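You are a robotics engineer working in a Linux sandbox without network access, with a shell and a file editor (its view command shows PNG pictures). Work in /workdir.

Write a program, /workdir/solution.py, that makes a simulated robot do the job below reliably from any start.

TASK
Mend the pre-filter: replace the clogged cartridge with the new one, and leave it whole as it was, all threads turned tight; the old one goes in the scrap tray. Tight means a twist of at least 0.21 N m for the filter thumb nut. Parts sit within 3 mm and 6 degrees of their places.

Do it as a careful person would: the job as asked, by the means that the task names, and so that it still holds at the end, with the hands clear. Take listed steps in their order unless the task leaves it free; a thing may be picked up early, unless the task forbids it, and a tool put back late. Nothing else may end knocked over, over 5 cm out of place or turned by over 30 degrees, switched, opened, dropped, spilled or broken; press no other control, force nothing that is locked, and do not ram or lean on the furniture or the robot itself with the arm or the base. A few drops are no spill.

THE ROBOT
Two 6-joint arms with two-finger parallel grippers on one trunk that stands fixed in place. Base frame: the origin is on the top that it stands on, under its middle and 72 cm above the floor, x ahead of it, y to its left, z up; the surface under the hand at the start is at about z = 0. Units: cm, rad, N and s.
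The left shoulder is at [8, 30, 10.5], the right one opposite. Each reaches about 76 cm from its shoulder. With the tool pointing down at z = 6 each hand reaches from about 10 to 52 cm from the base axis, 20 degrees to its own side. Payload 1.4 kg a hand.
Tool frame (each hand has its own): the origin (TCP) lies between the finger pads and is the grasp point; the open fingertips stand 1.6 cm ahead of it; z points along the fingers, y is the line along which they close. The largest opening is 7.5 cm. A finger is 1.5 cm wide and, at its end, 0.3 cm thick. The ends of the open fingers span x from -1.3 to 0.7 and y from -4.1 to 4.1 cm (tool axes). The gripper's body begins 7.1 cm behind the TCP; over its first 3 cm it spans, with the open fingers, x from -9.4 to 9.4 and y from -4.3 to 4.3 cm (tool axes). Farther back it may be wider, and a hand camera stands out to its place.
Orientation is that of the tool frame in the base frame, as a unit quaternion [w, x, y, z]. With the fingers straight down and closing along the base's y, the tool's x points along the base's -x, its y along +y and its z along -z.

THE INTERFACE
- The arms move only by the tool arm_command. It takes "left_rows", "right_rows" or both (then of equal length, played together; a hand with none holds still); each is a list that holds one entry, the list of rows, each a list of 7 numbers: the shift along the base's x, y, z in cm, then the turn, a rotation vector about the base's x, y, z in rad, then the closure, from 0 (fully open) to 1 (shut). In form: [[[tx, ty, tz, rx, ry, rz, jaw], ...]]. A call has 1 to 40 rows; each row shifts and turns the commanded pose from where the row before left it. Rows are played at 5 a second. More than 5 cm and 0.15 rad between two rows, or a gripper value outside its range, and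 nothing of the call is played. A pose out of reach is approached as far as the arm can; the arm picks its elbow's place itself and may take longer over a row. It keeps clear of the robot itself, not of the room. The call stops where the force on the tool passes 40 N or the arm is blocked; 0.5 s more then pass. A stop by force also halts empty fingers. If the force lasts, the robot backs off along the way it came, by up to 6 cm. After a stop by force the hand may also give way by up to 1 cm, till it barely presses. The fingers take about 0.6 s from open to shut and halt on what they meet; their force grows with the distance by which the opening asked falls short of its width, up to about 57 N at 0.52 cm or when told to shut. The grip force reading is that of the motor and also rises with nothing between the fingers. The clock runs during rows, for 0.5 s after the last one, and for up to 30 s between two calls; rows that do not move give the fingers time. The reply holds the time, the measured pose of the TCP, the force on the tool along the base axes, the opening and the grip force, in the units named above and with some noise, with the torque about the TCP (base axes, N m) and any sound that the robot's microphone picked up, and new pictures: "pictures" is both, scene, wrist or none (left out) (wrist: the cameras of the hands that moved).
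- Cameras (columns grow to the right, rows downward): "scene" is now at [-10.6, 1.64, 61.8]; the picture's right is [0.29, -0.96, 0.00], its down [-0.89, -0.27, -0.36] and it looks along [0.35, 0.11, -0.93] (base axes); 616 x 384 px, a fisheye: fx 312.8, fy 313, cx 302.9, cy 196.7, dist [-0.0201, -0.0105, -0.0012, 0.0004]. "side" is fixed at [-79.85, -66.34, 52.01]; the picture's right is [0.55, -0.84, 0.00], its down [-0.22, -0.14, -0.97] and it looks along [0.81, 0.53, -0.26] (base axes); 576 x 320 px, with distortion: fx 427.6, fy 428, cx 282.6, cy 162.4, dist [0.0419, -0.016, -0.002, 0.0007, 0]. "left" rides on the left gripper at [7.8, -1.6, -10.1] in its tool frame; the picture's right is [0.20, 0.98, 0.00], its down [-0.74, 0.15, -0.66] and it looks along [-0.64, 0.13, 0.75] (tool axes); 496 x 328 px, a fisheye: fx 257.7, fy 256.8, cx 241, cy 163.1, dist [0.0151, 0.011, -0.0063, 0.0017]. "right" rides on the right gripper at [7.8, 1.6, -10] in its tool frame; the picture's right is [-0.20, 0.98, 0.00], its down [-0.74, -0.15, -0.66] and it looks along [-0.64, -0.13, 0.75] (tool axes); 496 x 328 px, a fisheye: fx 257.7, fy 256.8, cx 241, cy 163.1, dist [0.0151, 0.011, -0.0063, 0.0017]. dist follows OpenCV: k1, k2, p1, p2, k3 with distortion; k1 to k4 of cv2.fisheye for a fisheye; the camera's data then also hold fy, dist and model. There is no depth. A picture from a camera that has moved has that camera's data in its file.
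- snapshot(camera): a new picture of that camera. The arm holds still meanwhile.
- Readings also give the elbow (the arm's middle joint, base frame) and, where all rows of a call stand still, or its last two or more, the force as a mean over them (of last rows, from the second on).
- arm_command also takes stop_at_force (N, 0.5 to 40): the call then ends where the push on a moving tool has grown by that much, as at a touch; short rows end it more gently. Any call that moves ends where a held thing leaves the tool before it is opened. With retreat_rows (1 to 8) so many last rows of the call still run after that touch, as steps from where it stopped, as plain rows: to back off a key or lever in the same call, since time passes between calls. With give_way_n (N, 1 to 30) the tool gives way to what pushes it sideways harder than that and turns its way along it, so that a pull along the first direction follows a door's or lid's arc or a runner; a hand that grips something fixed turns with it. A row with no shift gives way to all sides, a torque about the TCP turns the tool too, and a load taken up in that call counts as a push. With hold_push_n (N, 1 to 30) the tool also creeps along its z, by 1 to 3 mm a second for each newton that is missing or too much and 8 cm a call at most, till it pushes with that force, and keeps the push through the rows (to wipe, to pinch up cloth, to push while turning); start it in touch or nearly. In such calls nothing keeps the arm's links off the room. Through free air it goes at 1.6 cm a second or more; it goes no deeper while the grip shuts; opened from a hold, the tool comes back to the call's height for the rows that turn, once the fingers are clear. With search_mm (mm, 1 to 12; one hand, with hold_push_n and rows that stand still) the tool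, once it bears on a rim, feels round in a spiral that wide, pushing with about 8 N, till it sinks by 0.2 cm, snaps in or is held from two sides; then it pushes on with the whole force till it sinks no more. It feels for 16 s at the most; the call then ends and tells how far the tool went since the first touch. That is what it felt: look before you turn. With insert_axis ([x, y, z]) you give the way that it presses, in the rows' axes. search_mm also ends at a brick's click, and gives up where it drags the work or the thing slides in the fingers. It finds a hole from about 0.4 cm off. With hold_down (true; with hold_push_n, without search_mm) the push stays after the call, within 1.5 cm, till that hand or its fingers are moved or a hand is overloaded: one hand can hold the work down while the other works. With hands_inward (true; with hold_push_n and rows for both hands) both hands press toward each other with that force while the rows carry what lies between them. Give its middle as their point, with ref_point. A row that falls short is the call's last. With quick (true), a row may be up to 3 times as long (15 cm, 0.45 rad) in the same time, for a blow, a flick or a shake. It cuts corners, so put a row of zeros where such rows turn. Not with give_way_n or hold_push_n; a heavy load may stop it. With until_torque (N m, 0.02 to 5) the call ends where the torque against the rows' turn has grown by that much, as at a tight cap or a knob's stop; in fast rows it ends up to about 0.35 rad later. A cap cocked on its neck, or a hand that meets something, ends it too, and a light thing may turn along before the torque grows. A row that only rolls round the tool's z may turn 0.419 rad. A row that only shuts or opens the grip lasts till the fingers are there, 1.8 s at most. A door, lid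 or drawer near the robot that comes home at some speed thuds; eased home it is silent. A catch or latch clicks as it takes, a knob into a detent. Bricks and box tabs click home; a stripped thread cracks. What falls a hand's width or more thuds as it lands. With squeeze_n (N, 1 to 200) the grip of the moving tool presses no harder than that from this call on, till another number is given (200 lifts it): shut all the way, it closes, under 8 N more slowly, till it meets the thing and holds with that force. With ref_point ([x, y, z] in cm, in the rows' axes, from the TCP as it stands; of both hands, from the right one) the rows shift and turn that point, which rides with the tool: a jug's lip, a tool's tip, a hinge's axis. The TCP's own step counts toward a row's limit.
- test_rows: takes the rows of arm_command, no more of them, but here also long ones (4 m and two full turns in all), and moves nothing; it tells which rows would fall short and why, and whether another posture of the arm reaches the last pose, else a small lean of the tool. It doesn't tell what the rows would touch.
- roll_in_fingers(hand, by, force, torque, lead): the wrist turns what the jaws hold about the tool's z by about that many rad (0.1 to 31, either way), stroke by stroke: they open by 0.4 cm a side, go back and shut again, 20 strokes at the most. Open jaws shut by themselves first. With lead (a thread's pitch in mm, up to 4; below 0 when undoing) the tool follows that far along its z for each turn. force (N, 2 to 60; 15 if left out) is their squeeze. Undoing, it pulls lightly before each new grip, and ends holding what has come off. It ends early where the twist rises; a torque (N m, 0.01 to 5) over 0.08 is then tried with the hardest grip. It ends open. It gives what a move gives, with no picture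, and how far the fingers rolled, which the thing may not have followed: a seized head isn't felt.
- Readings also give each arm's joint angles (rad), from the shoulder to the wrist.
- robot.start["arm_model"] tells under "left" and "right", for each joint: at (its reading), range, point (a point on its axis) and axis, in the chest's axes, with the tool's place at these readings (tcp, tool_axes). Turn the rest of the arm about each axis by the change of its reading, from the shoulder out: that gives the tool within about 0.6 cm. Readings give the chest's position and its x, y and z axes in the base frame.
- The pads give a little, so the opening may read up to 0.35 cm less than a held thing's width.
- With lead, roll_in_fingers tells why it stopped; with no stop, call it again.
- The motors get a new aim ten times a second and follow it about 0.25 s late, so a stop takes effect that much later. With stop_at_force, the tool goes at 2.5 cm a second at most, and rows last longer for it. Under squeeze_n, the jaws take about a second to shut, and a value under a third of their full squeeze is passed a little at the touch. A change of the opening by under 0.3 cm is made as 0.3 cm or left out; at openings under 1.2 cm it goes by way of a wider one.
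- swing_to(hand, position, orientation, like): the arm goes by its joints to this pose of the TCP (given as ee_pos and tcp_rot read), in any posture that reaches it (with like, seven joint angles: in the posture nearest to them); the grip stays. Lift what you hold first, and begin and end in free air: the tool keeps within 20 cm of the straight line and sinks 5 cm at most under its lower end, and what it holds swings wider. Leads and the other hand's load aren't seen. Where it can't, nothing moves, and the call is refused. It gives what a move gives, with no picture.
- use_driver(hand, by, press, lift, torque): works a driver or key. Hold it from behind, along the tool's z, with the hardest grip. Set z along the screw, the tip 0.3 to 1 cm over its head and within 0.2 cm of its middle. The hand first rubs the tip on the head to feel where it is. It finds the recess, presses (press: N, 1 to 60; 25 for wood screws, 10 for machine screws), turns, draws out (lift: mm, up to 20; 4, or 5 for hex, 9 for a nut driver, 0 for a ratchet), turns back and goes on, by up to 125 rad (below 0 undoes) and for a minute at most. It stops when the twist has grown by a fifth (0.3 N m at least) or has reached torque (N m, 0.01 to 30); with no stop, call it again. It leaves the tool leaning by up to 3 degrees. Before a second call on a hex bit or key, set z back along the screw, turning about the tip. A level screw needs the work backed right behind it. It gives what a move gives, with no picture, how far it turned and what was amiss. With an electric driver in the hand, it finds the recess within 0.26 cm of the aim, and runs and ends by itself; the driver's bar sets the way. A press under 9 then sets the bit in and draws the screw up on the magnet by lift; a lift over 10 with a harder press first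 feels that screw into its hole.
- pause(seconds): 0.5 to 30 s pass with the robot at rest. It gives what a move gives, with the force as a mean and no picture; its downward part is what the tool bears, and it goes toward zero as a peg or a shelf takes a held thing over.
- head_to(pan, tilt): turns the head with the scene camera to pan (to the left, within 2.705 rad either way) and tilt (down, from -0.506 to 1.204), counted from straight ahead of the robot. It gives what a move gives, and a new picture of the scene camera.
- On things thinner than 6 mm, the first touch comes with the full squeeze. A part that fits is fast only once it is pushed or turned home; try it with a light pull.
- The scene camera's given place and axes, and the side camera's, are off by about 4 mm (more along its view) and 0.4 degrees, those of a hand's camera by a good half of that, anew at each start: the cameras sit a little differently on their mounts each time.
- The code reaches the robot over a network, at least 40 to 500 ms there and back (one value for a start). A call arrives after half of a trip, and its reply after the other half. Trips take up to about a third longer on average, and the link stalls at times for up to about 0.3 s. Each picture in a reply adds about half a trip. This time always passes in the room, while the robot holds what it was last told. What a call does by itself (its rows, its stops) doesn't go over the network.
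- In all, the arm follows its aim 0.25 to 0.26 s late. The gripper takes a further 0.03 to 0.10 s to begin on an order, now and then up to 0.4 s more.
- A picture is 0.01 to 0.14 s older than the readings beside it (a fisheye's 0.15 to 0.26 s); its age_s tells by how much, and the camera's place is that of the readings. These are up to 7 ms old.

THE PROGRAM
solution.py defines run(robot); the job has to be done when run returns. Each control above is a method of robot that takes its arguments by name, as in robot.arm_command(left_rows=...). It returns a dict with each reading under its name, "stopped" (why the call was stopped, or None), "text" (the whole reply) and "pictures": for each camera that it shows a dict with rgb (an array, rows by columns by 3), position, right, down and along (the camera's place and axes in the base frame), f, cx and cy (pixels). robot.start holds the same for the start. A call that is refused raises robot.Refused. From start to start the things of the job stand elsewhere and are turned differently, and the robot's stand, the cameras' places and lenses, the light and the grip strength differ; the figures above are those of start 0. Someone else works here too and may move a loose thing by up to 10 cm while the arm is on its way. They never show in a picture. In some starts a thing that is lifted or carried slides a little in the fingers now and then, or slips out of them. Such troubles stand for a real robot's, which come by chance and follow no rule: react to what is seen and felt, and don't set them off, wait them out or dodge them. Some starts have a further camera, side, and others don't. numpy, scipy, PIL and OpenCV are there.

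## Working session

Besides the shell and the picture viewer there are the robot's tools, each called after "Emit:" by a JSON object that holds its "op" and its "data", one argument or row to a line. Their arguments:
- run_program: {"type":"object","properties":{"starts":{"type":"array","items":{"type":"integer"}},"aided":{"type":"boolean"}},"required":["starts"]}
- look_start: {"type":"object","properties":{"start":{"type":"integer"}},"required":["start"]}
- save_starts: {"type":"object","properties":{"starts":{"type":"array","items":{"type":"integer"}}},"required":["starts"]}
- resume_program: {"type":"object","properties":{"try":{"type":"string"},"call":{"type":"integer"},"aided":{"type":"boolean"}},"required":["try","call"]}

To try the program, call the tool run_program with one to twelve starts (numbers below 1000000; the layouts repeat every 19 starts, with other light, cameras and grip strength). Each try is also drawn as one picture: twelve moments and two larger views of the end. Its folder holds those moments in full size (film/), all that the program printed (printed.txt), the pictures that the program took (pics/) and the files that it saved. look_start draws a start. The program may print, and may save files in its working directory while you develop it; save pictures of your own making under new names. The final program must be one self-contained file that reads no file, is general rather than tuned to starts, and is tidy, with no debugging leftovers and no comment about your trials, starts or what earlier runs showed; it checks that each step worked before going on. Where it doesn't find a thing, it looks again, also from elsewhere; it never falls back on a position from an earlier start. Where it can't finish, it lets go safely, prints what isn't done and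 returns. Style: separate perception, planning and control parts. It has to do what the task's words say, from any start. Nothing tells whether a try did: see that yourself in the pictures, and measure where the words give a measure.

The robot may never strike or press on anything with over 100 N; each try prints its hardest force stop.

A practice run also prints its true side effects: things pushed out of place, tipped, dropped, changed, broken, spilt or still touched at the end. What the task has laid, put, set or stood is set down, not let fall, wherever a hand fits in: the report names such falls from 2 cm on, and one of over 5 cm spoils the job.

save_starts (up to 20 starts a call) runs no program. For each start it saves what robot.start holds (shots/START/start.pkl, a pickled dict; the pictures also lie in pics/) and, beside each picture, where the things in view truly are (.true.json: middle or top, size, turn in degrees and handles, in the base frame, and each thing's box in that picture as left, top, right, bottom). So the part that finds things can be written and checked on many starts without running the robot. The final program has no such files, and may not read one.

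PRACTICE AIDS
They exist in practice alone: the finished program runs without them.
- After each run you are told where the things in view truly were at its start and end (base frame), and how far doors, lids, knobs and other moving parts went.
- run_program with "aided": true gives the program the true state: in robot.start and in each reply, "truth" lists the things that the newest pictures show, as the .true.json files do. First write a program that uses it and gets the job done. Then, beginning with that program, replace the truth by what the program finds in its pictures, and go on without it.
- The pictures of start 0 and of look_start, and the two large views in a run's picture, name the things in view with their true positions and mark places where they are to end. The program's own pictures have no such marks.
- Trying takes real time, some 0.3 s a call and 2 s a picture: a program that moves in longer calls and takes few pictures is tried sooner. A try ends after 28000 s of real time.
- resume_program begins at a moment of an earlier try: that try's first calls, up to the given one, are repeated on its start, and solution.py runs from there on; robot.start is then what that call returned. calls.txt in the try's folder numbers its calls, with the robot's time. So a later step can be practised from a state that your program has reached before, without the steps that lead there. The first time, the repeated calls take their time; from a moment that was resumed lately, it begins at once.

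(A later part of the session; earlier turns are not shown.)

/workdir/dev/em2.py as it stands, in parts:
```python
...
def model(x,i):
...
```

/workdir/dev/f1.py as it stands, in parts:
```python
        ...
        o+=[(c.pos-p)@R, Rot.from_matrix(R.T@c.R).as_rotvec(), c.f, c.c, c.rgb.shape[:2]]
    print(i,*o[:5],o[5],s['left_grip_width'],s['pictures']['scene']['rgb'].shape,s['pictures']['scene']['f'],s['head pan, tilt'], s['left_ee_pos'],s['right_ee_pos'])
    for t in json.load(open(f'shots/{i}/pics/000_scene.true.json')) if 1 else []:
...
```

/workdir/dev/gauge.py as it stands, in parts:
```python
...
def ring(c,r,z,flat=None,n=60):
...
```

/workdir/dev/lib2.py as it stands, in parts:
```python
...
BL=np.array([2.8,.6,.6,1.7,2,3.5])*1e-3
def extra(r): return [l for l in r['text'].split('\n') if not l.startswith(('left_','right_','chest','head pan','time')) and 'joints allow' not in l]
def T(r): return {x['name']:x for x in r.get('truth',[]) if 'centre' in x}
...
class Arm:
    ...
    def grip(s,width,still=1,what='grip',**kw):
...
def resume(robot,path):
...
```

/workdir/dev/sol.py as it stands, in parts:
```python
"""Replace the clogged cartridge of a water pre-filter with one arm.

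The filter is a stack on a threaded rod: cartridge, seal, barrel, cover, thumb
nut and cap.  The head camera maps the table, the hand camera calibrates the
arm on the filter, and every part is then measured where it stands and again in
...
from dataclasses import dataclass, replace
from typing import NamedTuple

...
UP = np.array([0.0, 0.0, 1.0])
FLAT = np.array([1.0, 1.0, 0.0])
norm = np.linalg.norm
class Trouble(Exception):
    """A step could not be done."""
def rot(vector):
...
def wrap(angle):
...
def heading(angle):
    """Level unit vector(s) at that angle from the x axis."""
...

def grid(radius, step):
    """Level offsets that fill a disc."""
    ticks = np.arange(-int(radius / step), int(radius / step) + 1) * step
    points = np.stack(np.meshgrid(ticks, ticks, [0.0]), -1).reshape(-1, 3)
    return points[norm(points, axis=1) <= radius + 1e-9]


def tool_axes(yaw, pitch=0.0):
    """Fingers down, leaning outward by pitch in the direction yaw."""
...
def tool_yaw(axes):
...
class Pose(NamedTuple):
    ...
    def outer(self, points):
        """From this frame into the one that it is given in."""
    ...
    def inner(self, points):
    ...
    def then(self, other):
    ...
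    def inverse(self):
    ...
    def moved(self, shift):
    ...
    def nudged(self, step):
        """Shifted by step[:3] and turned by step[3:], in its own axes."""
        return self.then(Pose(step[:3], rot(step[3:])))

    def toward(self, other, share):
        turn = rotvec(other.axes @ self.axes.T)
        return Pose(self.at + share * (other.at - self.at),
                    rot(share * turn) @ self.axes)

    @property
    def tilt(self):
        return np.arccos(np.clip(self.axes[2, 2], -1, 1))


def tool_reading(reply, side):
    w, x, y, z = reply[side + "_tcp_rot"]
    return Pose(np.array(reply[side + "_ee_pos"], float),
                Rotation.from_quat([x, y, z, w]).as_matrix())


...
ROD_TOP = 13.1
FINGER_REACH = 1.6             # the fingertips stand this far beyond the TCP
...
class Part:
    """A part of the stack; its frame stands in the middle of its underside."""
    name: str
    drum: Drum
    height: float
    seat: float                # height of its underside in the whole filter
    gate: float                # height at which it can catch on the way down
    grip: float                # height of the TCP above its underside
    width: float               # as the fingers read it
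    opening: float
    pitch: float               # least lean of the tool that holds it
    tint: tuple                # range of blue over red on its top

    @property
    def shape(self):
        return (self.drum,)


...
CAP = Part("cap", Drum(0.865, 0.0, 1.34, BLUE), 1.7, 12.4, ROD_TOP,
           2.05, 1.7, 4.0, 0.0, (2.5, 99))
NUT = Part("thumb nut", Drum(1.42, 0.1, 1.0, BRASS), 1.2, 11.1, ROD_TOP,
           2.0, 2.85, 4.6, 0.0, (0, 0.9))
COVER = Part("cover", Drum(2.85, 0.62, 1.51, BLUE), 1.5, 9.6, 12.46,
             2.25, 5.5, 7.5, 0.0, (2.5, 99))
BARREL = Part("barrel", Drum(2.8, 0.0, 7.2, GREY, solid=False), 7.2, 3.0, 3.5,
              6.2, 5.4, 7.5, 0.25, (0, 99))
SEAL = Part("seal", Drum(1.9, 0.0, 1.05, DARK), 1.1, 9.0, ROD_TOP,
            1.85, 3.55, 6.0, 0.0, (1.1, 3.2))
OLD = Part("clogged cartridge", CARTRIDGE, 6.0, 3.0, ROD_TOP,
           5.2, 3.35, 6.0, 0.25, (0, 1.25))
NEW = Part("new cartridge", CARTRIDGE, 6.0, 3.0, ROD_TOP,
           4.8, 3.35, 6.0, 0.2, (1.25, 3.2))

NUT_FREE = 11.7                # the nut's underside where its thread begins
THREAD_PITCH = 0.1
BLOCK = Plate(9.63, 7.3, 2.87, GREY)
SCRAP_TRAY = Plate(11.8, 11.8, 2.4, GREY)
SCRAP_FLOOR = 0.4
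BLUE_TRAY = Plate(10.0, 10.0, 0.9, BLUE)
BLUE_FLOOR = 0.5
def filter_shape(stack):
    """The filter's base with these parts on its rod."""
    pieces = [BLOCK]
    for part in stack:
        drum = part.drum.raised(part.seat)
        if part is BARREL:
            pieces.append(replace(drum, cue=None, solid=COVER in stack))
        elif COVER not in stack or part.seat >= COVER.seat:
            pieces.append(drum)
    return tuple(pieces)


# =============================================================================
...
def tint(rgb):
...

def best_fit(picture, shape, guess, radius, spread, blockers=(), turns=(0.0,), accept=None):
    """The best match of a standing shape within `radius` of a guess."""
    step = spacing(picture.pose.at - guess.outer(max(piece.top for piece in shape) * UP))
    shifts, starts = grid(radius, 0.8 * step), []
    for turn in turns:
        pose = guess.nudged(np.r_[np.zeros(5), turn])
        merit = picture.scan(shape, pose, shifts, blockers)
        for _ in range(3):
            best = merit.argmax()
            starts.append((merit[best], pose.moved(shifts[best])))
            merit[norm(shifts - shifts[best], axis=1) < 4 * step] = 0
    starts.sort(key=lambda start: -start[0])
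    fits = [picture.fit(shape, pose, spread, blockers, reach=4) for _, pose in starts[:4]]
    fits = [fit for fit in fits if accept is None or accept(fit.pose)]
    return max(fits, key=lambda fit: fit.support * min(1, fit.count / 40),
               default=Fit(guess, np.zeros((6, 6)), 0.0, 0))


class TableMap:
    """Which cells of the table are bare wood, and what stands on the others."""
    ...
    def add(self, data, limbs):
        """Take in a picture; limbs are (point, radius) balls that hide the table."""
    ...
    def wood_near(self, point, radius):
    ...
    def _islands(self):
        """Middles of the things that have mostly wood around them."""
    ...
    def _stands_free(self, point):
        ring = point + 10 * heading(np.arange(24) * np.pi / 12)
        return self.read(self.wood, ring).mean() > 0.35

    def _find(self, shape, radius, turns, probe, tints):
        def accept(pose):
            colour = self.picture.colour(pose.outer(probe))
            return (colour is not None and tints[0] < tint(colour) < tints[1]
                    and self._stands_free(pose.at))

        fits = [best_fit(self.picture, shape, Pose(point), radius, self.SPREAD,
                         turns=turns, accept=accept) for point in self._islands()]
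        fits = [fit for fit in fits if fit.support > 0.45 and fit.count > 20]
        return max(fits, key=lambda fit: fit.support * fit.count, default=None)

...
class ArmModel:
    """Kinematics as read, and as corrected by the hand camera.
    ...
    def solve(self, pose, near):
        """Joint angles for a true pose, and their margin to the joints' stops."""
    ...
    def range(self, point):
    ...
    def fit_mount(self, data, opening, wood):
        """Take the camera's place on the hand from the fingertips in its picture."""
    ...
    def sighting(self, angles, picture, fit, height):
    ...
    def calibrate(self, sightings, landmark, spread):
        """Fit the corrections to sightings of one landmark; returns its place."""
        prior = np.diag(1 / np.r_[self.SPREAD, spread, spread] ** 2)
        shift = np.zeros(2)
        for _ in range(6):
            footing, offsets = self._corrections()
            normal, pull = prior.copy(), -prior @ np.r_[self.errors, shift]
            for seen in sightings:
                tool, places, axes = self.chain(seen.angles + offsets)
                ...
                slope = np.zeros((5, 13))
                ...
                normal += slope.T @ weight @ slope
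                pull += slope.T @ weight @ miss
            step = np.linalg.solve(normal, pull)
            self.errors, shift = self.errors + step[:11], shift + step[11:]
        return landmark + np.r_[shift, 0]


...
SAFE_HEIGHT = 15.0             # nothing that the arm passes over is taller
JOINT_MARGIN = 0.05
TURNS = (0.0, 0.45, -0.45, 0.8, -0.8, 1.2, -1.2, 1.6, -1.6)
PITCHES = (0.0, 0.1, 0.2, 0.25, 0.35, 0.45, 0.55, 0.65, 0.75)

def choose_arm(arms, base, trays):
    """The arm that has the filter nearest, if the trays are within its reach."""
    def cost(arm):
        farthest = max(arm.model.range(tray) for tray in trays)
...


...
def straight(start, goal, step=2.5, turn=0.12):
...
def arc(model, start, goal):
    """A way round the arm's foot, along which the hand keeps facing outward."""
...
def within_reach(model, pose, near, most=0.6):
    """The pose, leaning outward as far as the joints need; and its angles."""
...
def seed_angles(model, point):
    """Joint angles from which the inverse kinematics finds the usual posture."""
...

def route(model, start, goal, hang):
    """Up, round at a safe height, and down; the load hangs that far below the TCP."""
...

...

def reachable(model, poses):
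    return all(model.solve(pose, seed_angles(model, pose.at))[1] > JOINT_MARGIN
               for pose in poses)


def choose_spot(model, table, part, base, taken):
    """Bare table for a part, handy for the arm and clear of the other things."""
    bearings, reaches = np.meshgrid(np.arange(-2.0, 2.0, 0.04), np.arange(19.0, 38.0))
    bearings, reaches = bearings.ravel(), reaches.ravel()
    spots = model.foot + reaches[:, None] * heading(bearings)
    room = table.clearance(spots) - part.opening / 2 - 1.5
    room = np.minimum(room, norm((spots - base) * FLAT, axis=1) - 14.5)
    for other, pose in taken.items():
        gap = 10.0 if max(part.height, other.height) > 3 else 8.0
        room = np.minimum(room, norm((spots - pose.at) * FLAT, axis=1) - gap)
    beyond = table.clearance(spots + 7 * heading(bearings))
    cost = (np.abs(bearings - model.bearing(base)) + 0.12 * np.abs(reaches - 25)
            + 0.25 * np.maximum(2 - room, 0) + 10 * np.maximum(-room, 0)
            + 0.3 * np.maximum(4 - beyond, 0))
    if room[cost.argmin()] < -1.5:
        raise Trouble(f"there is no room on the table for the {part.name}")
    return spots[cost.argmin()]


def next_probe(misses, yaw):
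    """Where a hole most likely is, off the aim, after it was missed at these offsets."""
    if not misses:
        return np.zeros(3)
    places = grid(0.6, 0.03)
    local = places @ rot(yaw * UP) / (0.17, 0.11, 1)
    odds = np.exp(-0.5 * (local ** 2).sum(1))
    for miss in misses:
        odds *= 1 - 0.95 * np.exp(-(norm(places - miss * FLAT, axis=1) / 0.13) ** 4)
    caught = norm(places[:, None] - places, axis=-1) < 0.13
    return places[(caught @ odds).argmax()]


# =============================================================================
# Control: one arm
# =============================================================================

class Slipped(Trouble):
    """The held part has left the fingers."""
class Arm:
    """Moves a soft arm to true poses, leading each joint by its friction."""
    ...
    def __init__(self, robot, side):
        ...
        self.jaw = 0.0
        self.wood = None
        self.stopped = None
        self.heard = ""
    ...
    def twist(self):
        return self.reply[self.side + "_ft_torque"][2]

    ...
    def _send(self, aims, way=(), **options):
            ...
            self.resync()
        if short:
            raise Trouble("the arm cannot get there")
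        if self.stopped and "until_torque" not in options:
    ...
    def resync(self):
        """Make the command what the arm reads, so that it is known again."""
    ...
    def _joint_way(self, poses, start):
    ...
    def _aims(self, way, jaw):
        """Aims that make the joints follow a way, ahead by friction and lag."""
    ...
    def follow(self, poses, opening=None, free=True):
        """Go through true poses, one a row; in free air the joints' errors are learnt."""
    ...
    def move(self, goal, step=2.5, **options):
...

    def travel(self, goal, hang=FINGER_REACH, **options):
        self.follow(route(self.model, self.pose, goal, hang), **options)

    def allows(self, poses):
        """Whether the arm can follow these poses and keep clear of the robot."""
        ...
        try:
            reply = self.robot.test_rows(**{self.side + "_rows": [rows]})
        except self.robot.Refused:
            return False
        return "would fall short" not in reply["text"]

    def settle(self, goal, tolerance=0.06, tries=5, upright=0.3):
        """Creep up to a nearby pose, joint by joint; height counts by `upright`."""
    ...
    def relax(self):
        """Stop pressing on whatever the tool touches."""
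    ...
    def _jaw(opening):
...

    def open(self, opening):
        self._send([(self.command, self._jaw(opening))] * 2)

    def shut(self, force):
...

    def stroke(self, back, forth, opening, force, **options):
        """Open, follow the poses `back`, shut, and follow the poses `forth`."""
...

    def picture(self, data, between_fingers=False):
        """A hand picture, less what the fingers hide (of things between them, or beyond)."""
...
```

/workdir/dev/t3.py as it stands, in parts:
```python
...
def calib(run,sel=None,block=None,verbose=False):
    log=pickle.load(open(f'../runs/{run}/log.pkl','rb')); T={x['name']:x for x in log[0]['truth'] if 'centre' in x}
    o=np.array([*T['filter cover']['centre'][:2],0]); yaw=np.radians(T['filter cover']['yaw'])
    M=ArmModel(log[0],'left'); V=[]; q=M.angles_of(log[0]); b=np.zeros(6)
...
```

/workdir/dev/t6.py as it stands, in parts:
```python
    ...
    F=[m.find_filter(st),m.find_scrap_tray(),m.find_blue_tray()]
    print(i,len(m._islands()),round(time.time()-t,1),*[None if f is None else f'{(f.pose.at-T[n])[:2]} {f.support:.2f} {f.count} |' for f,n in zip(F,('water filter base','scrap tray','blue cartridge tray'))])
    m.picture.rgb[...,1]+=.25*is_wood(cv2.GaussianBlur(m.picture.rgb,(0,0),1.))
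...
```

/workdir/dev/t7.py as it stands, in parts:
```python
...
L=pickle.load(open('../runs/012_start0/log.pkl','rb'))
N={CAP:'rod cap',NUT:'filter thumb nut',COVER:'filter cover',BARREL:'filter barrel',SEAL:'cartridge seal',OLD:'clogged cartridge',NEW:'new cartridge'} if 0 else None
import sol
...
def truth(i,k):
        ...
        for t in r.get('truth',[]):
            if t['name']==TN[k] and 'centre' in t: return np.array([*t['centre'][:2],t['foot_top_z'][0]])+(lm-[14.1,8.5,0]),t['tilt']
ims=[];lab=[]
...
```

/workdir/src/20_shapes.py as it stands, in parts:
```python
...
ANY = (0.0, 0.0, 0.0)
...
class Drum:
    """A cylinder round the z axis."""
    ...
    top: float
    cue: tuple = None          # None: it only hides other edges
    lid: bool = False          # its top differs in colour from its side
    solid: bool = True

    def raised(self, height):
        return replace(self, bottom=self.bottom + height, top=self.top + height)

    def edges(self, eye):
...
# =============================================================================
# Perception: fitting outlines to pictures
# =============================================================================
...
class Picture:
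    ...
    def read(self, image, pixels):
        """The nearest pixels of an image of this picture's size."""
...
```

```bash
cd /workdir; python - <<'E'
import re
def sub(f,a,b,n=1):
    s=open(f).read(); assert a in s,(f,a); open(f,'w').write(s.replace(a,b,n))
sub('src/20_shapes.py','''    cue: tuple

    def edges(self, eye):
        signs''','''    cue: tuple

    def raised(self, height):
        return replace(self, top=self.top + height)

    def edges(self, eye):
        signs''')
sub('src/25_parts.py','''NUT_FREE = 11.7                # the nut's underside where its thread begins
THREAD_PITCH = 0.1
''','''LOOSE_NUT = replace(NUT, seat=11.7)    # where its thread begins
THREAD_PITCH = 0.1
COVER_MIDDLE = 10.5
''')
sub('src/25_parts.py','''            pieces.append(drum)
    return tuple(pieces)''','''            pieces.append(drum)
    if not stack:
        pieces.append(ROD)
    return tuple(pieces)''')
sub('src/25_parts.py','''BLOCK = Plate''','''ROD = Drum(0.3, 3.0, ROD_TOP - 0.1, ANY)
BLOCK = Plate''')
s=open('src/30_map.py').read()
i=s.index('    def _find(')
s=s[:i]+'''    def _find(self, shape, radius, turns, probe, tints, others):
        def accept(pose):
            colour = self.picture.colour(pose.outer(probe))
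            return (colour is not None and tints[0] < tint(colour) < tints[1]
                    and self._stands_free(pose.at)
                    and all(norm(pose.at - other.pose.at) > 9 for other in others if other))

        fits = [best_fit(self.picture, shape, Pose(point), radius, self.SPREAD,
                         turns=turns, accept=accept) for point in self._islands()]
        return best_of(fit for fit in fits if fit.support > 0.5 and fit.count > 20)

    def find_things(self, stack):
        """Fits of the whole filter, the new cartridge's tray and the scrap tray, or None."""
        turns = np.arange(8) * np.pi / 16
        base = self._find(filter_shape(stack), 7, np.arange(12) * np.pi / 12,
                          ring(2.3) + NUT.seat * UP, COVER.tint, [])
        blue = self._find((BLUE_TRAY,), 4, turns, grid(4.5, 1), (2.4, 99), [base])
        scrap = self._find((SCRAP_TRAY,), 4, turns, grid(4, 1), (0.9, 2.4), [base, blue])
        return base, blue, scrap

'''
s=s.replace('''def best_fit(''','''def best_of(fits):
    return max(filter(None, fits), key=lambda fit: fit.support * fit.count, default=None)


def best_fit(''')
s=s.replace('''        ring = point + 10 * heading(np.arange(24) * np.pi / 12)
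        return self.read(self.wood, ring).mean() > 0.35''','''        return self.read(self.wood, point + ring(10)).mean() > 0.35''')
open('src/30_map.py','w').write(s)
sub('src/10_base.py','''def grid(''','''def ring(radius):
    return radius * heading(np.arange(24) * np.pi / 12)


def grid(''')
sub('src/10_base.py','''    @property
    def tilt(self):''','''    @property
    def yaw(self):
        return np.arctan2(self.axes[1, 0], self.axes[0, 0])

    @property
    def tilt(self):''')
sub('src/10_base.py','''def tool_reading(''','''def upright(point, yaw):
    return Pose(point, rot(yaw * UP))


def tool_reading(''')
E
cat > src/35_see.py <<'E'

# =============================================================================
# Perception: the things, from the hand camera
# =============================================================================
# Each function searches within `radius` of a guess and gives None if it fails.

NEAR, FAR = 2.5, 12.0
STANDING = np.array([0.5, 0.5, 0.12, 0.005, 0.005, 0.1])
ANY_WAY = np.array([1.0, 1.0, 1.0, 0.04, 0.04, 0.15])


def half_turn(radius):
    """Turns to try for an oblong: only a thing that was moved may have turned."""
    return np.arange(12) * np.pi / 12 if radius > 2 * NEAR else (0.0,)


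def see_landmark(picture, stack, guess, radius):
    """Fit of the whole filter about its cover, for a camera whose pose is unsure."""
    shape = tuple(piece.raised(-COVER_MIDDLE) for piece in filter_shape(stack))
    top = best_fit(picture, shape[1:], guess.moved(COVER_MIDDLE * UP), radius, ANY_WAY)
    fit = best_of(picture.fit(shape, top.pose.nudged(np.r_[np.zeros(5), turn]), ANY_WAY, reach=7)
                  for turn in half_turn(radius))
    return fit if fit.support > 0.6 and fit.count > 60 else None


def see_filter(picture, stack, guess, radius, blockers=()):
    fit = best_fit(picture, filter_shape(stack), guess, radius, STANDING, blockers,
                   half_turn(radius))
    if fit.support > 0.55 and fit.count > 40:
        return upright(fit.pose.outer(ROD_TOP * UP) * FLAT, fit.pose.yaw)
    return None


def see_part(picture, part, guess, radius, unsure=0.15):
    """A standing part, whose height is known to within `unsure`."""
    def accept(pose):
        colour = picture.colour(pose.outer(ring(0.65 * part.drum.radius) + part.height * UP))
        return colour is not None and part.tint[0] < tint(colour) < part.tint[1]

    spread = np.array([0.5, 0.5, unsure, 0.01, 0.01, 0.0])
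    fit = best_fit(picture, part.shape, guess, radius, spread, accept=accept)
    return Pose(fit.pose.at) if fit.support > part.clarity and fit.count > 15 else None


def see_scrap_tray(picture, guess, radius, blockers=()):
    spread = np.array([1.0, 1.0, 0.8, 0.02, 0.02, 0.15])
    fit = best_fit(picture, (SCRAP_TRAY,), guess, radius, spread, blockers, half_turn(radius)[:6])
    return upright(fit.pose.at, fit.pose.yaw) if fit.support > 0.45 and fit.count > 30 else None


def see_held(picture, part, guess):
    """A part in the fingers; its frame has its y along the line of the grip."""
    fit = picture.fit(part.shape, guess, np.array([0.3, 0.08, 0.05, 0.01, 0.02, 0.0]))
    return fit.pose if fit.support > 0.6 * part.clarity else None

E
python - <<'E'
def sub(f,a,b,n=1):
    s=open(f).read(); assert a in s,(f,a); open(f,'w').write(s.replace(a,b,n))
f='/workdir/src/25_parts.py'
sub(f,'''    tint: tuple                # range of blue over red on its top
''','''    tint: tuple                # range of blue over red on its top
    clarity: float = 0.55      # least share of its outline that shows
''')
sub(f,"6.2, 5.4, 7.5, 0.25, (0, 99))","6.2, 5.4, 7.5, 0.25, (0.4, 2.0), 0.3)")
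sub(f,"5.2, 3.35, 6.0, 0.25, (0, 1.25))","5.2, 3.35, 6.0, 0.25, (0, 1.25), 0.4)")
sub(f,"4.8, 3.35, 6.0, 0.2, (1.25, 3.2))","4.8, 3.35, 6.0, 0.2, (1.25, 3.2), 0.45)")
s=open('/workdir/src/50_plan.py').read()
i=s.index('def route('); j=s.index('def choose_spot(')
s=s[:i]+'''def reachable(model, poses):
    return all(model.solve(pose, seed_angles(model, pose.at))[1] > JOINT_MARGIN
               for pose in poses)


def raised_to(model, pose, height):
    raised = pose.moved(max(0.0, height - pose.at[2]) * UP)
    return within_reach(model, raised, seed_angles(model, pose.at))[0]


def route(model, start, goal, height):
    """Up, round at that height or more, and down."""
    first, last = raised_to(model, start, height), raised_to(model, goal, height)
    way = straight(start, first) if first.at[2] > start.at[2] + 0.3 else []
    near = seed_angles(model, start.at)
    for pose in arc(model, way[-1] if way else start, last):
        pose, near = within_reach(model, pose, near)
        way.append(pose)
    return way + straight(last, goal)


def roll(point, first, last, rise=0.0):
    """A quick turn of the upright tool about a point, from one yaw to another."""
    shares = np.cumsum(np.r_[0.4, np.ones(int(abs(last - first) / 0.38)), 0.5, 0.1])
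    return [Pose(point + share * rise * UP, tool_axes(first + share * (last - first)))
            for share in shares / shares[-1]]


def vantage(model, point, height, turn, pitch, aside):
    """A tool pose at that height, aimed at a point that lies `aside` of its axis."""
    bearing = model.bearing(point)
    for lean in np.arange(pitch, 0.9, 0.05):
        axes = rot(lean * np.cross(heading(bearing), UP)) @ tool_axes(bearing + turn)
        aim = point - axes[:, :2] @ aside
        pose = Pose(aim + axes[:, 2] * (height - aim[2]) / axes[2, 2], axes)
        if reachable(model, [pose]):
            return pose
    return None


def lookouts(model, point):
    """Points to aim at in search of a thing that has left its place."""
    axes = rot(model.bearing(point) * UP)
    return [point * FLAT + axes @ offset
            for offset in ((0, 0, 0), (-6, 0, 0), (0, 8, 0), (0, -8, 0), (7, 0, 0))]


def parking(model, bearing):
    return Pose(model.foot + 22 * heading(bearing) + 20 * UP, tool_axes(bearing, 0.35))


'''+s[j:]
s=s.replace('''

def choose_arm(''','''
# Views of the filter that set the joints' errors apart: height, turn, pitch, aside.
CALIBRATION_VIEWS = (
    (21.5, 0.0, 0.3, (-1, 0)), (19.5, 0.6, 0.25, (-1, -3)), (19.0, -0.6, 0.25, (-1, 3)),
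    (17.5, 0.0, 0.45, (0, 0)), (17.0, 0.0, 0.1, (-3, -4.5)), (17.0, 0.8, 0.0, (-3, -2)),
    (17.0, 1.6, 0.0, (-2.5, 0)), (17.0, 0.0, 0.1, (-3, 4.5)), (17.0, -0.8, 0.0, (-3, 2)),
    (17.0, -1.6, 0.0, (-2.5, 0)), (16.8, 0.0, 0.0, (-4, 0)))


def choose_arm(''',1)
open('/workdir/src/50_plan.py','w').write(s)
f='/workdir/src/60_arm.py'
sub(f,'''        self.wood = None
''','''        self.load = None       # width of what the fingers hold
        self.wood = None
''')
sub(f,'''        if short:
            raise Trouble("the arm cannot''','''        if self.load and self.width < self.load - 0.6:
            self.load = None
            raise Slipped("the part slipped out of the fingers")
        if short:
            raise Trouble("the arm cannot''')
sub(f,'''    def travel(self, goal, hang=FINGER_REACH, **options):
        self.follow(route(self.model, self.pose, goal, hang), **options)
''','''    def route(self, goal, height):
        return route(self.model, self.pose, goal, height)

    def feel(self, start, rise, stride):
        """Go up or down from a pose in short legs; whether something held the tool back."""
        lag = 0.0
        for share in np.linspace(0, 1, 1 + int(np.ceil(abs(rise) / stride))):
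            goal = start.moved(share * rise * UP)
            if share:
                self.move(goal, step=max(0.2, stride / 4), free=False)
            before, lag = lag, (goal.at[2] - self.pose.at[2]) * np.sign(rise)
            if share and lag > 0.3 and lag - max(before, 0) > 0.2:
                return True
        return False
''')
sub(f,'''    def open(self, opening):
''','''    def open(self, opening):
        self.load = None
''')
E
cat > src/70_job.py <<'E'

# =============================================================================
# The job
# =============================================================================

class Stop(NamedTuple):
    """Where a part is taken or left: the place of its underside, and the lift that frees it."""
    at: np.ndarray
    lift: float


class Job:
    HEAD_TILT = 1.2
    CARRY_FORCE = 30
    TIGHT = 0.30               # N m beyond the wrist's friction; 0.21 is asked for

    def __init__(self, robot):
        self.robot = robot
        self.arms = [Arm(robot, side) for side in ("left", "right")]
        self.arm = self.model = None
        self.table = TableMap()
        self.base = self.scrap_tray = None
        self.stack = [OLD, SEAL, BARREL, COVER, NUT, CAP]
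        self.loose = {}        # poses of the parts that stand on the table
        self.held = None
        self.grasp = None      # pose of the held part in the tool's frame

    def steps(self):
        yield "find the filter and the trays", self.survey
        yield "calibrate the arm", self.calibrate
        yield "take off the cap", partial(self.stow, CAP)
        yield "undo the thumb nut", self.unscrew
        for part in (LOOSE_NUT, COVER, BARREL, SEAL):
            yield f"take off the {part.name}", partial(self.stow, part)
        yield "put the clogged cartridge in the scrap tray", self.discard
        for part in (NEW, SEAL, BARREL, COVER, LOOSE_NUT):
            yield f"put on the {part.name}", partial(self.mount, part)
        yield "tighten the thumb nut", self.screw_down
        yield "put on the cap", partial(self.mount, CAP)
        yield "check the filter", self.check

    # ---- looking ------------------------------------------------------------

    @property
    def safe_height(self):
        return SAFE_HEIGHT + max(FINGER_REACH, self.held.grip if self.held else 0)

    @property
    def held_pose(self):
        return self.arm.pose.then(self.grasp)

    @property
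    def blockers(self):
        return [((replace(self.held.drum, solid=True),), self.held_pose)] if self.held else []

    def map_table(self, reply):
        limbs = [ball for arm in self.arms for ball in arm.model.limbs(arm.angles)]
        self.table.add(reply["pictures"]["scene"], limbs)

    def survey(self):
        self.map_table(self.robot.start)
        found = self.table.find_things(self.stack)
        for arm in self.arms:
            arm.resync()
            self.park(arm)
        for pan in (0.0, 0.6, -0.6, 1.2, -1.2):
            self.map_table(self.robot.head_to(pan=pan, tilt=self.HEAD_TILT))
            found = [best_of(fits) for fits in zip(found, self.table.find_things(self.stack))]
            if all(found):
                break
        else:
            raise Trouble("the filter and its two trays are not all in sight")
        self.base, blue_tray, self.scrap_tray = (
            upright(fit.pose.at * FLAT, fit.pose.yaw) for fit in found)
        self.loose[NEW] = Pose(blue_tray.at + BLUE_FLOOR * UP)
        self.arm = choose_arm(self.arms, self.base.at, (blue_tray.at, self.scrap_tray.at))
        self.model = self.arm.model

    def look(self, point, height, pitch=0.0, aside=(-1.0, 0.0), turns=TURNS):
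        """A picture of a point, or None if the arm cannot get a view of it."""
        for turn in turns:
            pose = vantage(self.model, point, height, turn, pitch, aside)
            way = pose and self.arm.route(pose, self.safe_height)
            if way and self.arm.allows(way):
                self.arm.follow(way)
                return self.arm.picture(self.shoot())
        return None

    def shoot(self):
        data = self.arm.shoot()
        if self.arm.wood is None:
            self.arm.wood = 1.0
            self.arm.wood = self.arm.picture(data).colour(self.table.wood_near(self.base.at, 25))
        return data

    def search(self, name, guess, view, see):
        """Measure a thing from its own view; if it has been moved, look round for it."""
        for _ in range(4):
            picture = view(guess.at)
            pose = picture and see(picture, guess=guess, radius=NEAR)
            if pose:
                return pose
            pose = picture and see(picture, guess=guess, radius=FAR)
            for point in lookouts(self.model, guess.at):
                if pose:
                    break
                picture = self.look(point, self.safe_height + 3)
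                pose = picture and see(picture, guess=guess, radius=FAR)
            if not pose:
                break
            guess = pose
        raise Trouble(f"the {name} was not found")

    def calibrate(self):
        for _ in range(3):
            if self.sight_filter():
                return
        raise Trouble("the views of the filter do not agree")

    def sight_filter(self):
        """Correct the arm's model from views of the filter; whether they agree."""
        def see(picture, guess, radius):
            fit = see_landmark(picture, self.stack, guess, radius + 2)
            return fit and upright(fit.pose.at * FLAT, fit.pose.yaw)

        def view(point):
            return self.look(point + COVER_MIDDLE * UP, 22.0, 0.3)

        self.base = self.search("filter", self.base, view, see)
        landmark, sightings = self.base.at, []
        for height, turn, pitch, aside in CALIBRATION_VIEWS:
            if not self.look(self.base.at + COVER_MIDDLE * UP, height, pitch, aside, [turn]):
                continue
            self.model.fit_mount(self.arm.data, self.arm.width, self.arm.wood)
            picture = self.arm.picture(self.arm.data)
            fit = see_landmark(picture, self.stack, self.base, NEAR)
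            if fit:
                sightings.append(self.model.sighting(self.arm.angles, picture, fit, COVER_MIDDLE))
                place, misfit = self.model.calibrate(sightings, landmark, 1.5)
                self.base = upright(place, fit.pose.yaw)
        return len(sightings) >= 5 and misfit < 0.2

    def locate_filter(self):
        aside = (-2.0, self.held.drum.radius + 3.0 if self.held else 0.0)
        self.base = self.search(
            "filter", self.base,
            lambda point: self.look(point + COVER_MIDDLE * UP, self.safe_height, aside=aside),
            lambda picture, **where: see_filter(picture, self.stack, blockers=self.blockers, **where))

    def locate_part(self, part):
        height = max(10.5, part.height + 5)
        self.loose[part] = self.search(
            part.name, self.loose[part],
            lambda point: self.look(point + part.height / 2 * UP, height, aside=(0.0, 0.0)),
            partial(see_part, part=part, unsure=0.6 if part is NEW else 0.15))

    def locate_scrap_tray(self):
        self.scrap_tray = self.search(
            "scrap tray", self.scrap_tray,
            lambda point: self.look(point, self.safe_height, aside=(0.0, 0.0)),
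            lambda picture, **where: see_scrap_tray(picture, blockers=self.blockers, **where))

    def measure_grasp(self):
        data = self.arm.shoot()
        picture = self.arm.picture(data, between_fingers=self.held is not BARREL)
        pose = see_held(picture, self.held, self.held_pose)
        if pose:
            self.grasp = self.arm.pose.inverse().then(pose)

    # ---- carrying -----------------------------------------------------------

    def park(self, arm):
        side = 1.2 if arm.side == "left" else -1.2
        drawn_in = parking(arm.model, arm.model.bearing(arm.pose.at))
        arm.follow(arm.route(drawn_in, SAFE_HEIGHT + FINGER_REACH)
                   + arc(arm.model, drawn_in, parking(arm.model, side)))

    def on_rod(self, part):
        return Stop(self.base.at + part.seat * UP, ROD_TOP + 0.6 - part.seat)

    def free_spot(self, part):
        self.map_table(self.robot.snapshot(camera="scene"))
        others = {other: pose for other, pose in self.loose.items() if other is not part}
        return Stop(choose_spot(self.model, self.table, part, self.base.at, others), 3.0)

    def in_scrap_tray(self):
        nearer = -2.0 * heading(self.model.bearing(self.scrap_tray.at))
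        return Stop(self.scrap_tray.at + nearer + SCRAP_FLOOR * UP, 3.0)

    def stance(self, part, stop, pitch):
        """A yaw at which the tool can work at a stop with that pitch, or None."""
        for turn in TURNS:
            yaw = self.model.bearing(stop.at) + turn
            low = Pose(stop.at + part.grip * UP, tool_axes(yaw, pitch))
            high = low.moved(stop.lift * UP)
            if (reachable(self.model, (low, high)) and self.arm.allows(
                    self.arm.route(high, self.safe_height) + straight(high, low.moved(-0.5 * UP)))):
                return yaw
        return None

    def grip_axes(self, part, source, target):
        """The most upright grip that serves at both stops."""
        for pitch in PITCHES[PITCHES.index(part.pitch):]:
            if self.stance(part, target, pitch) is not None:
                yaw = self.stance(part, source, pitch)
                if yaw is not None:
                    return tool_axes(yaw, pitch)
        raise Trouble(f"the arm cannot carry the {part.name} to its place")

    def holding(self, point, yaw):
        """The tool's pose that has the held part upright at a point."""
        return upright(point, yaw).then(self.grasp.inverse())

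    def holding_yaw(self, stop):
        yaw = self.stance(self.held, stop, np.arccos(-self.grasp.axes[2, 2]))
        if yaw is None:
            raise Trouble(f"the arm cannot bring the {self.held.name} to its place")
        return yaw

    def reach_down(self, goal, opening):
        """From a view of a thing to the pose that takes it."""
        arm, near = self.arm, goal.moved(UP)
        arm.follow(arm.route(near, arm.pose.at[2] - 0.2), opening)
        arm.move(goal, step=0.4)
        arm.settle(goal, 0.12, tries=3, upright=1.0)

    def pick(self, part, target):
        """Take a part from the rod or the table, with a grip that suits `target()`."""
        arm = self.arm
        for _ in range(3):
            if part in self.stack:
                self.locate_filter()
                source = self.on_rod(part)
            else:
                self.locate_part(part)
                source = Stop(self.loose[part].at, 3.0)
            axes = self.grip_axes(part, source, target())
            self.reach_down(Pose(source.at + part.grip * UP, axes), part.opening)
            arm.shut(self.CARRY_FORCE)
            if abs(arm.width - part.width) < 0.45:
                break
            arm.open(part.opening)
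        else:
            raise Trouble(f"the fingers missed the {part.name}")
        tool = arm.pose
        pose = upright(source.at, tool_yaw(tool.axes))
        middle = pose.inner(tool.at)[1] * pose.axes[:, 1]
        self.held, self.grasp = part, tool.inverse().then(pose.moved(middle))
        arm.load = arm.width
        if part in self.stack:
            self.stack.remove(part)
        self.loose.pop(part, None)
        lifted = Pose(source.at + (part.grip + source.lift) * UP, axes)
        start = tool.toward(lifted, min(1.0, 2.0 / source.lift))
        arm.follow(straight(tool, start, 0.4) + straight(start, lifted, 1.0), free=False)

    def release(self):
        part, pose = self.held, self.held_pose
        self.arm.relax()
        self.arm.open(part.opening)
        self.held = None
        self.arm.move(raised_to(self.model, self.arm.pose, pose.at[2] + part.height + 3.5))
        return pose

    def set_down(self, stop):
        arm, part = self.arm, self.held
        hover = self.holding(stop.at + 1.4 * UP, self.holding_yaw(stop))
        arm.follow(arm.route(hover, self.safe_height))
        if not arm.feel(hover, -3.2, 0.4):
            raise Trouble(f"nothing bears the {part.name}")
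        self.loose[part] = Pose(self.release().at)

    def stow(self, part):
        self.pick(part, partial(self.free_spot, part))
        self.set_down(self.free_spot(part))

    def discard(self):
        self.pick(OLD, self.in_scrap_tray)
        self.locate_scrap_tray()
        self.set_down(self.in_scrap_tray())
        self.locate_part(OLD)
        if np.abs(self.scrap_tray.inner(self.loose[OLD].at)[:2]).max() > SCRAP_TRAY.width / 2 - 1:
            raise Trouble("the clogged cartridge is not in the scrap tray")

    # ---- assembling ---------------------------------------------------------

    def mount(self, part):
        self.pick(part, partial(self.on_rod, part))
        self.locate_filter()
        seated = self.thread_on()
        if part is CAP:
            self.press_home(seated)
        self.release()
        self.stack.append(part)

    def thread_on(self):
        """Lower the held part along the rod, feeling for its hole; gives the seated tool pose."""
        arm, part = self.arm, self.held
        yaw = self.holding_yaw(self.on_rod(part))
        hover, misses = part.gate + 0.45, []
        over = self.holding(self.base.at + (ROD_TOP + 0.6) * UP, yaw)
        arm.follow(arm.route(over, arm.pose.at[2] - 0.2))
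        self.measure_grasp()
        for attempt in range(14):
            centred = self.holding(self.base.at + hover * UP, yaw)
            aim = centred.moved(next_probe([miss - centred.at for miss in misses], yaw))
            arm.move(aim, step=0.8)
            arm.settle(aim, 0.05)
            tried = arm.pose.at
            arm.feel(aim, part.seat - 0.3 - hover, 1.2)
            bottom = self.held_pose.at[2]
            if bottom - part.seat < min(0.4, (part.gate - part.seat) / 2) + 0.04 * attempt:
                return aim.moved((part.seat - hover) * UP)
            if bottom < hover - 1.0:
                hover, misses = bottom + 0.45, []
            misses.append(tried)
        raise Trouble(f"the {part.name} does not go onto the rod")

    def press_home(self, seated):
        self.arm.heard = ""
        for depth in np.arange(0.6, 2.2, 0.3):
            snapped = "snap" in self.arm.heard
            self.arm.move(seated.moved(-depth * UP), step=0.15, free=False)
            if snapped:
                return
        if "snap" not in self.arm.heard:
            raise Trouble("the cap did not snap on")

    # ---- the thumb nut ------------------------------------------------------

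    def nut_point(self, turned):
        """Where the TCP goes to turn the nut, once it is undone by that angle."""
        rise = np.clip(turned * THREAD_PITCH / (2 * np.pi), 0, LOOSE_NUT.seat - NUT.seat)
        return self.base.at + (NUT.seat + rise + 1.85) * UP

    def reach_nut(self, nut, turned):
        """Put the open fingers round the nut; gives their yaw and its limits."""
        self.locate_filter()
        point, bearing = self.nut_point(turned), self.model.bearing(self.base.at)
        yaw = self.stance(nut, Stop(point - nut.grip * UP, 0.5), 0.0)
        if yaw is None:
            raise Trouble("the arm cannot stand upright over the thumb nut")
        self.reach_down(Pose(point, tool_axes(yaw)), nut.opening)
        limits = []
        for sign in (-1, 1):
            ends = bearing + sign * np.arange(1.75, sign * (yaw - bearing), -0.2)
            ways = ((end, roll(point, yaw, end + sign * 0.08)) for end in ends)
            limits.append(next((end for end, way in ways if reachable(self.model, way)
                                and self.arm.allows(way)), yaw))
        if limits[1] - limits[0] < 0.8:
            raise Trouble("there is no room to turn the thumb nut")
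        return yaw, *limits

    def unscrew(self):
        arm, turned = self.arm, 0.0
        full = (LOOSE_NUT.seat - NUT.seat) / THREAD_PITCH * 2 * np.pi
        yaw, low, high = self.reach_nut(NUT, turned)
        while turned < 2 * full:
            point, end = self.nut_point(turned), self.nut_point(turned + high - low)
            arm.stroke(roll(point, yaw, low), roll(point, low, high, end[2] - point[2]),
                       NUT.opening, 15 if turned else 30)
            yaw, turned = high, turned + high - low
            if turned > 1.06 * full:
                gripping = Pose(end, tool_axes(yaw))
                fast = arm.feel(gripping, 0.6, 0.6)
                arm.move(gripping, step=0.3, free=False)
                if not fast:
                    arm.open(NUT.opening)
                    self.stack[-1] = LOOSE_NUT
                    return
        raise Trouble("the thumb nut does not come free")

    def screw_down(self):
        arm = self.arm
        full = (LOOSE_NUT.seat - NUT.seat) / THREAD_PITCH * 2 * np.pi
        left = full
        yaw, low, high = self.reach_nut(LOOSE_NUT, left)
        while left > -full:
            point, end = self.nut_point(left), self.nut_point(left + low - high)
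            arm.stroke(roll(point, yaw, high), roll(point - 0.1 * UP, high, low, end[2] - point[2]),
                       NUT.opening, 12, until_torque=0.2)
            yaw = (low + high) / 2 + wrap(tool_yaw(arm.pose.axes) - (low + high) / 2)
            left -= high - yaw
            if arm.stopped:
                tight, yaw = self.tighten(self.nut_point(left), yaw, (low + high) / 2 + 0.35)
                if tight:
                    arm.relax()
                    arm.open(NUT.opening)
                    self.stack[-1] = NUT
                    return
                left -= 0.7
        raise Trouble("the thumb nut does not get tight")

    def tighten(self, point, yaw, first):
        """Turn on in small steps till the twist is high enough; gives that and the yaw."""
        arm = self.arm

        def twist_at(yaw):
            arm.follow([Pose(point, tool_axes(yaw))] * 2, free=False)
            return arm.twist

        arm.stroke(roll(point, yaw, first), [], NUT.opening)
        arm.settle(Pose(point, tool_axes(first)), 0.08, tries=3, upright=1.0)
        yaws = first - 0.025 * np.arange(1, 32)
        friction = np.mean([twist_at(yaw) for yaw in yaws[:5]][1:])
        arm.shut(40)
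        twists = []
        for yaw in yaws[5:]:
            twists.append(twist_at(yaw) - friction)
            if len(twists) > 2 and np.mean(twists[-3:]) > self.TIGHT:
                return True, yaw
        return False, yaw

    # ---- the end ------------------------------------------------------------

    def check(self):
        self.locate_filter()
        picture = self.arm.picture(self.arm.data)
        for part in (COVER, NUT, CAP):
            if not see_part(picture, part, self.base.moved(part.seat * UP), 0.5):
                raise Trouble(f"the {part.name} is not seen in its place")

    def leave(self):
        """Set down what the hand still holds, and take the hand away."""
        if self.arm is None:
            return
        if self.held and self.arm.load:
            self.set_down(self.free_spot(self.held))
        self.held = None
        self.arm.open(7.5)
        self.park(self.arm)


def run(robot):
    job = Job(robot)
    steps = list(job.steps())
    for index, (name, step) in enumerate(steps):
        try:
            step()
        except (Trouble, robot.Refused) as trouble:
            print(f"Could not {name}: {trouble}.")
            print("Not done:", "; ".join(name for name, _ in steps[index:]))
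            break
    else:
        print("The filter is whole and tight, with the new cartridge in it.")
    try:
        job.leave()
    except (Trouble, robot.Refused) as trouble:
        print(f"The hand could not be taken away: {trouble}.")
E
python - <<'E'
def sub(f,a,b,n=1):
    s=open(f).read(); assert a in s,(f,a); open(f,'w').write(s.replace(a,b,n))
sub('/workdir/src/10_base.py','from typing','from functools import partial\nfrom typing')
f='/workdir/src/60_arm.py'
s=open(f).read(); i=s.index('    def stroke('); j=s.index('    def picture(')
s=s[:i]+'''    def stroke(self, back, forth, opening, force=None, **options):
        """Open and follow the poses `back`, then shut and follow the poses `forth`, quickly."""
        way, jaw = self._joint_way(back, self.angles), self._jaw(opening)
        self._send([(self.command, jaw)] + self._aims(way, jaw), way, quick=True)
        if forth:
            self._send([(self.command, 1.0)], squeeze_n=force)
            way = self._joint_way(forth, self.angles)
            self._send(self._aims(way, 1.0), way, quick=True, **options)

    def shoot(self):
        self._send([(self.command, self.jaw)], pictures="wrist")
        self.data = self.reply["pictures"][self.side]
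        return self.data

'''+s[j:]
s=s.replace("        self.wood = None\n","        self.wood = None       # the table's colour in the hand camera\n        self.data = None       # its latest picture\n")
open(f,'w').write(s)
f='/workdir/src/40_model.py'
sub(f,'''"""Fit the corrections to sightings of one landmark; returns its place."""''','''"""Fit the corrections to sightings of one landmark; gives its place and the misfit."""''')
sub(f,'''            normal, pull = prior.copy(), -prior @ np.r_[self.errors, shift]
''','''            normal, pull, misses = prior.copy(), -prior @ np.r_[self.errors, shift], []
''')
sub(f,'''                pull += slope.T @ weight @ miss
''','''                pull += slope.T @ weight @ miss
                misses.append(norm(miss[:3]))
''')
sub(f,"return landmark + np.r_[shift, 0]","return landmark + np.r_[shift, 0], np.mean(misses)")
E
cat > dev/tail.py <<'E'


# ------------------------------------------------------------------ development only
import pickle as _pk, os as _os, traceback as _tb, time as _time, json as _json
np.set_printoptions(linewidth=220, suppress=True, precision=2)
_run = run
_TN = {'cap': 'rod cap', 'thumb nut': 'filter thumb nut', 'cover': 'filter cover', 'barrel': 'filter barrel', 'seal': 'cartridge seal',
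       'clogged cartridge': 'clogged cartridge', 'new cartridge': 'new cartridge', 'base': 'water filter base', 'scrap': 'scrap tray'}
class _Log:
    """Logs every call; first replays an old log up to the moment of a resume."""
    def __init__(s, robot, old=None):
        s.robot = robot; s.Refused = robot.Refused if robot else RuntimeError; s.old = old or []; s.log = [s.old[0] if old else robot.start]; s.start = s.log[0]; s.t = 0; s.truth = {}; s.note(s.start)
    def note(s, r):
        s.t = r.get('time', s.t)
        for x in r.get('truth') or []:
            if 'centre' in x: s.truth[x['name']] = x
    def __getattr__(s, name):
        def call(**kw):
            n = len(s.log)
            if n < len(s.old):
                r = s.old[n]
                if r['call'][0] != name: print('!! replay mismatch', n, name, r['call'][0])
            elif s.robot is None: raise SystemExit
            else:
                try: r = getattr(s.robot, name)(**kw)
                except s.robot.Refused as e: r = {'refused': str(e), 'text': 'refused ' + str(e)}
                r['call'] = (name, kw)
            s.log.append(r); s.note(r)
            x = [l for l in r['text'].split('\n') if not l.startswith(('left_', 'right_', 'chest', 'head pan', 'time')) and 'joints allow' not in l and l.strip()]
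            if name == 'test_rows': x = [l[:150] for l in x if 'would fall short' in r['text']][:2]
            if x or r.get('stopped'): print(f'      #{n} t={s.t} {name}', r.get('stopped') or '', *x)
            if 'refused' in r: raise s.Refused(r['refused'])
            return r
        return call
_S = {}
def _true(name):
    x = _S['R'].truth.get(_TN[name])
    return None if x is None else np.array([*x['centre'][:2], x['foot_top_z'][0]])
def _fmt(v):
    if isinstance(v, Part): return v.name
    if isinstance(v, Pose): return f'{v.at}'
    if isinstance(v, Fit): return f'{v.pose.at} s{v.support:.2f} n{v.count}'
    if isinstance(v, (float, np.floating)): return f'{v:.2f}'
    if isinstance(v, (tuple, list)): return '(' + ' '.join(_fmt(x) for x in v[:4]) + ')'
    if isinstance(v, (Picture, dict)) or callable(v): return ''
    return str(v)
def _rel(job, name, at):
    a, b = _true(name), _true('base')
    if a is None or b is None or job.base is None: return ''
    return f" vs truth(rel) {(at - job.base.at - (a - b)) * 10} mm tilt {_S['R'].truth[_TN[name]]['tilt']}"
def _wrap(cls, name, after=None, before=False):
    f = getattr(cls, name) if cls else globals()[name]
    def g(*a, **k):
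        R = _S['R']; args = ' '.join(_fmt(x) for x in (a[1:] if cls else a))
        if before: print(f'== #{len(R.log)} t={R.t} {name} {args}')
        r = f(*a, **k)
        if after: print(f'   #{len(R.log) - 1} t={R.t} {name} {args} -> {_fmt(r)} {after(r, *a, **k)}')
        return r
    setattr(cls, name, g) if cls else globals().__setitem__(name, g)
for _n in ('survey', 'calibrate', 'stow', 'unscrew', 'discard', 'mount', 'screw_down', 'check', 'leave', 'recover'):
    if hasattr(Job, _n): _wrap(Job, _n, before=True)
_wrap(Job, 'survey', lambda r, j: f"{j.arm.side} base {j.base.at} {np.degrees(j.base.yaw):.0f} true {_true('base')} new {j.loose[NEW].at} {_true('new cartridge')} scrap {j.scrap_tray.at} {_true('scrap')}")
_wrap(Job, 'sight_filter', lambda r, j: f"err {j.model.errors[:3]} {np.degrees(j.model.errors[3:])} mount {j.model.mount.at - j.model.drawn_mount.at} s{j.model.mount_support:.2f} wood {j.arm.wood}")
_wrap(ArmModel, 'calibrate', lambda r, *a: '') if 0 else None
_cal = ArmModel.calibrate
def _cal2(s, v, *a):
    r = _cal(s, v, *a); print(f'      calib {len(v)} {r[0]} misfit {r[1] * 10:.2f} mm'); return r
ArmModel.calibrate = _cal2
_bf = best_fit
def best_fit(picture, shape, guess, radius, *a, **k):
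    f = _bf(picture, shape, guess, radius, *a, **k)
    if picture.rgb.shape[1] < 600 and len(shape) and (radius > NEAR or not hasattr(shape[0], 'radius') or len(shape) == 1): print(f"      #{len(_S['R'].log) - 1} fit r{radius} d {f.pose.at - guess.at} s{f.support:.2f} n{f.count}")
    return f
_wrap(Job, 'locate_filter', lambda r, j: f"{j.base.at} true {_true('base')}")
_wrap(Job, 'locate_part', lambda r, j, p: f"{j.loose[p].at}" + _rel(j, p.name, j.loose[p].at))
_wrap(Job, 'locate_scrap_tray', lambda r, j: f"{j.scrap_tray.at}" + _rel(j, 'scrap', j.scrap_tray.at))
_wrap(Job, 'measure_grasp', lambda r, j: f"{j.grasp.at} w {j.arm.width}" + _rel(j, j.held.name, j.held_pose.at))
_wrap(Job, 'grip_axes', lambda r, j, p, s, t: f"pitch {np.arccos(-r[2, 2]):.2f} turn {wrap(tool_yaw(r) - j.model.bearing(s.at)):.2f}".replace('\n', '')) if 0 else None
_ga = Job.grip_axes
def _ga2(j, p, s, t):
    r = _ga(j, p, s, t); print(f"   grip {p.name} pitch {np.arccos(-r[2, 2]):.2f} turn {wrap(tool_yaw(r) - j.model.bearing(s.at)):.2f} from {s.at} to {t.at}"); return r
Job.grip_axes = _ga2
_wrap(Job, 'pick', lambda r, j, p, t: f"{j.grasp.at} w {j.arm.width}")
_wrap(Job, 'release', lambda r, j: '')
_wrap(Job, 'reach_nut', lambda r, j, *a: '')
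_wrap(Job, 'tighten', lambda r, j, *a: str([x.get(j.arm.side + '_ft_torque', [0] * 3)[2] for x in _S['R'].log[-24:]]))
_wrap(Arm, 'settle', lambda r, a, g, *x, **k: f"err {(a.pose.at - g.at) * 10}")
_wrap(Arm, 'feel', lambda r, a, g, *x, **k: f"moved {(a.pose.at - g.at) * 10} F {a.reply[a.side + '_contact_force']} w {a.width}")
_wrap(Arm, 'shut', lambda r, a, *x: f"w {a.width}")
_st = Arm.stroke
def _st2(a, *x, **k):
    _st(a, *x, **k); print(f"      stroke t={_S['R'].t} {a.pose.at} w {a.width} T {a.twist}")
Job_init = Job.__init__
def _init(j, r): Job_init(j, r); _S['job'] = j
Job.__init__ = _init
Arm.stroke = _st2
def run(robot, old=None):
    if robot and robot.start['time'] > 0.5:
        old = _pk.load(open(open('/workdir/dev/resume.txt').read().strip() + '/log.pkl', 'rb'))
        old = old[:1 + min(i for i, r in enumerate(old) if r.get('text') == robot.start['text'])]
    R = _S['R'] = _Log(robot, old)
    try: _run(R)
    except Exception: _tb.print_exc(file=__import__('sys').stdout)
    finally:
        print('calls', len(R.log), 'time', R.t)
        if robot: _pk.dump(R.log, open('log.pkl', 'wb'))
E
cd dev; python build.py tail; python -c "
import sys; sys.path.insert(0,'/workdir'); import solution"; python -m pyflakes sol.py 2>&1 | head; wc -l sol.py
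```

```text
python3.13: No module named pyflakes
1614 sol.py
```

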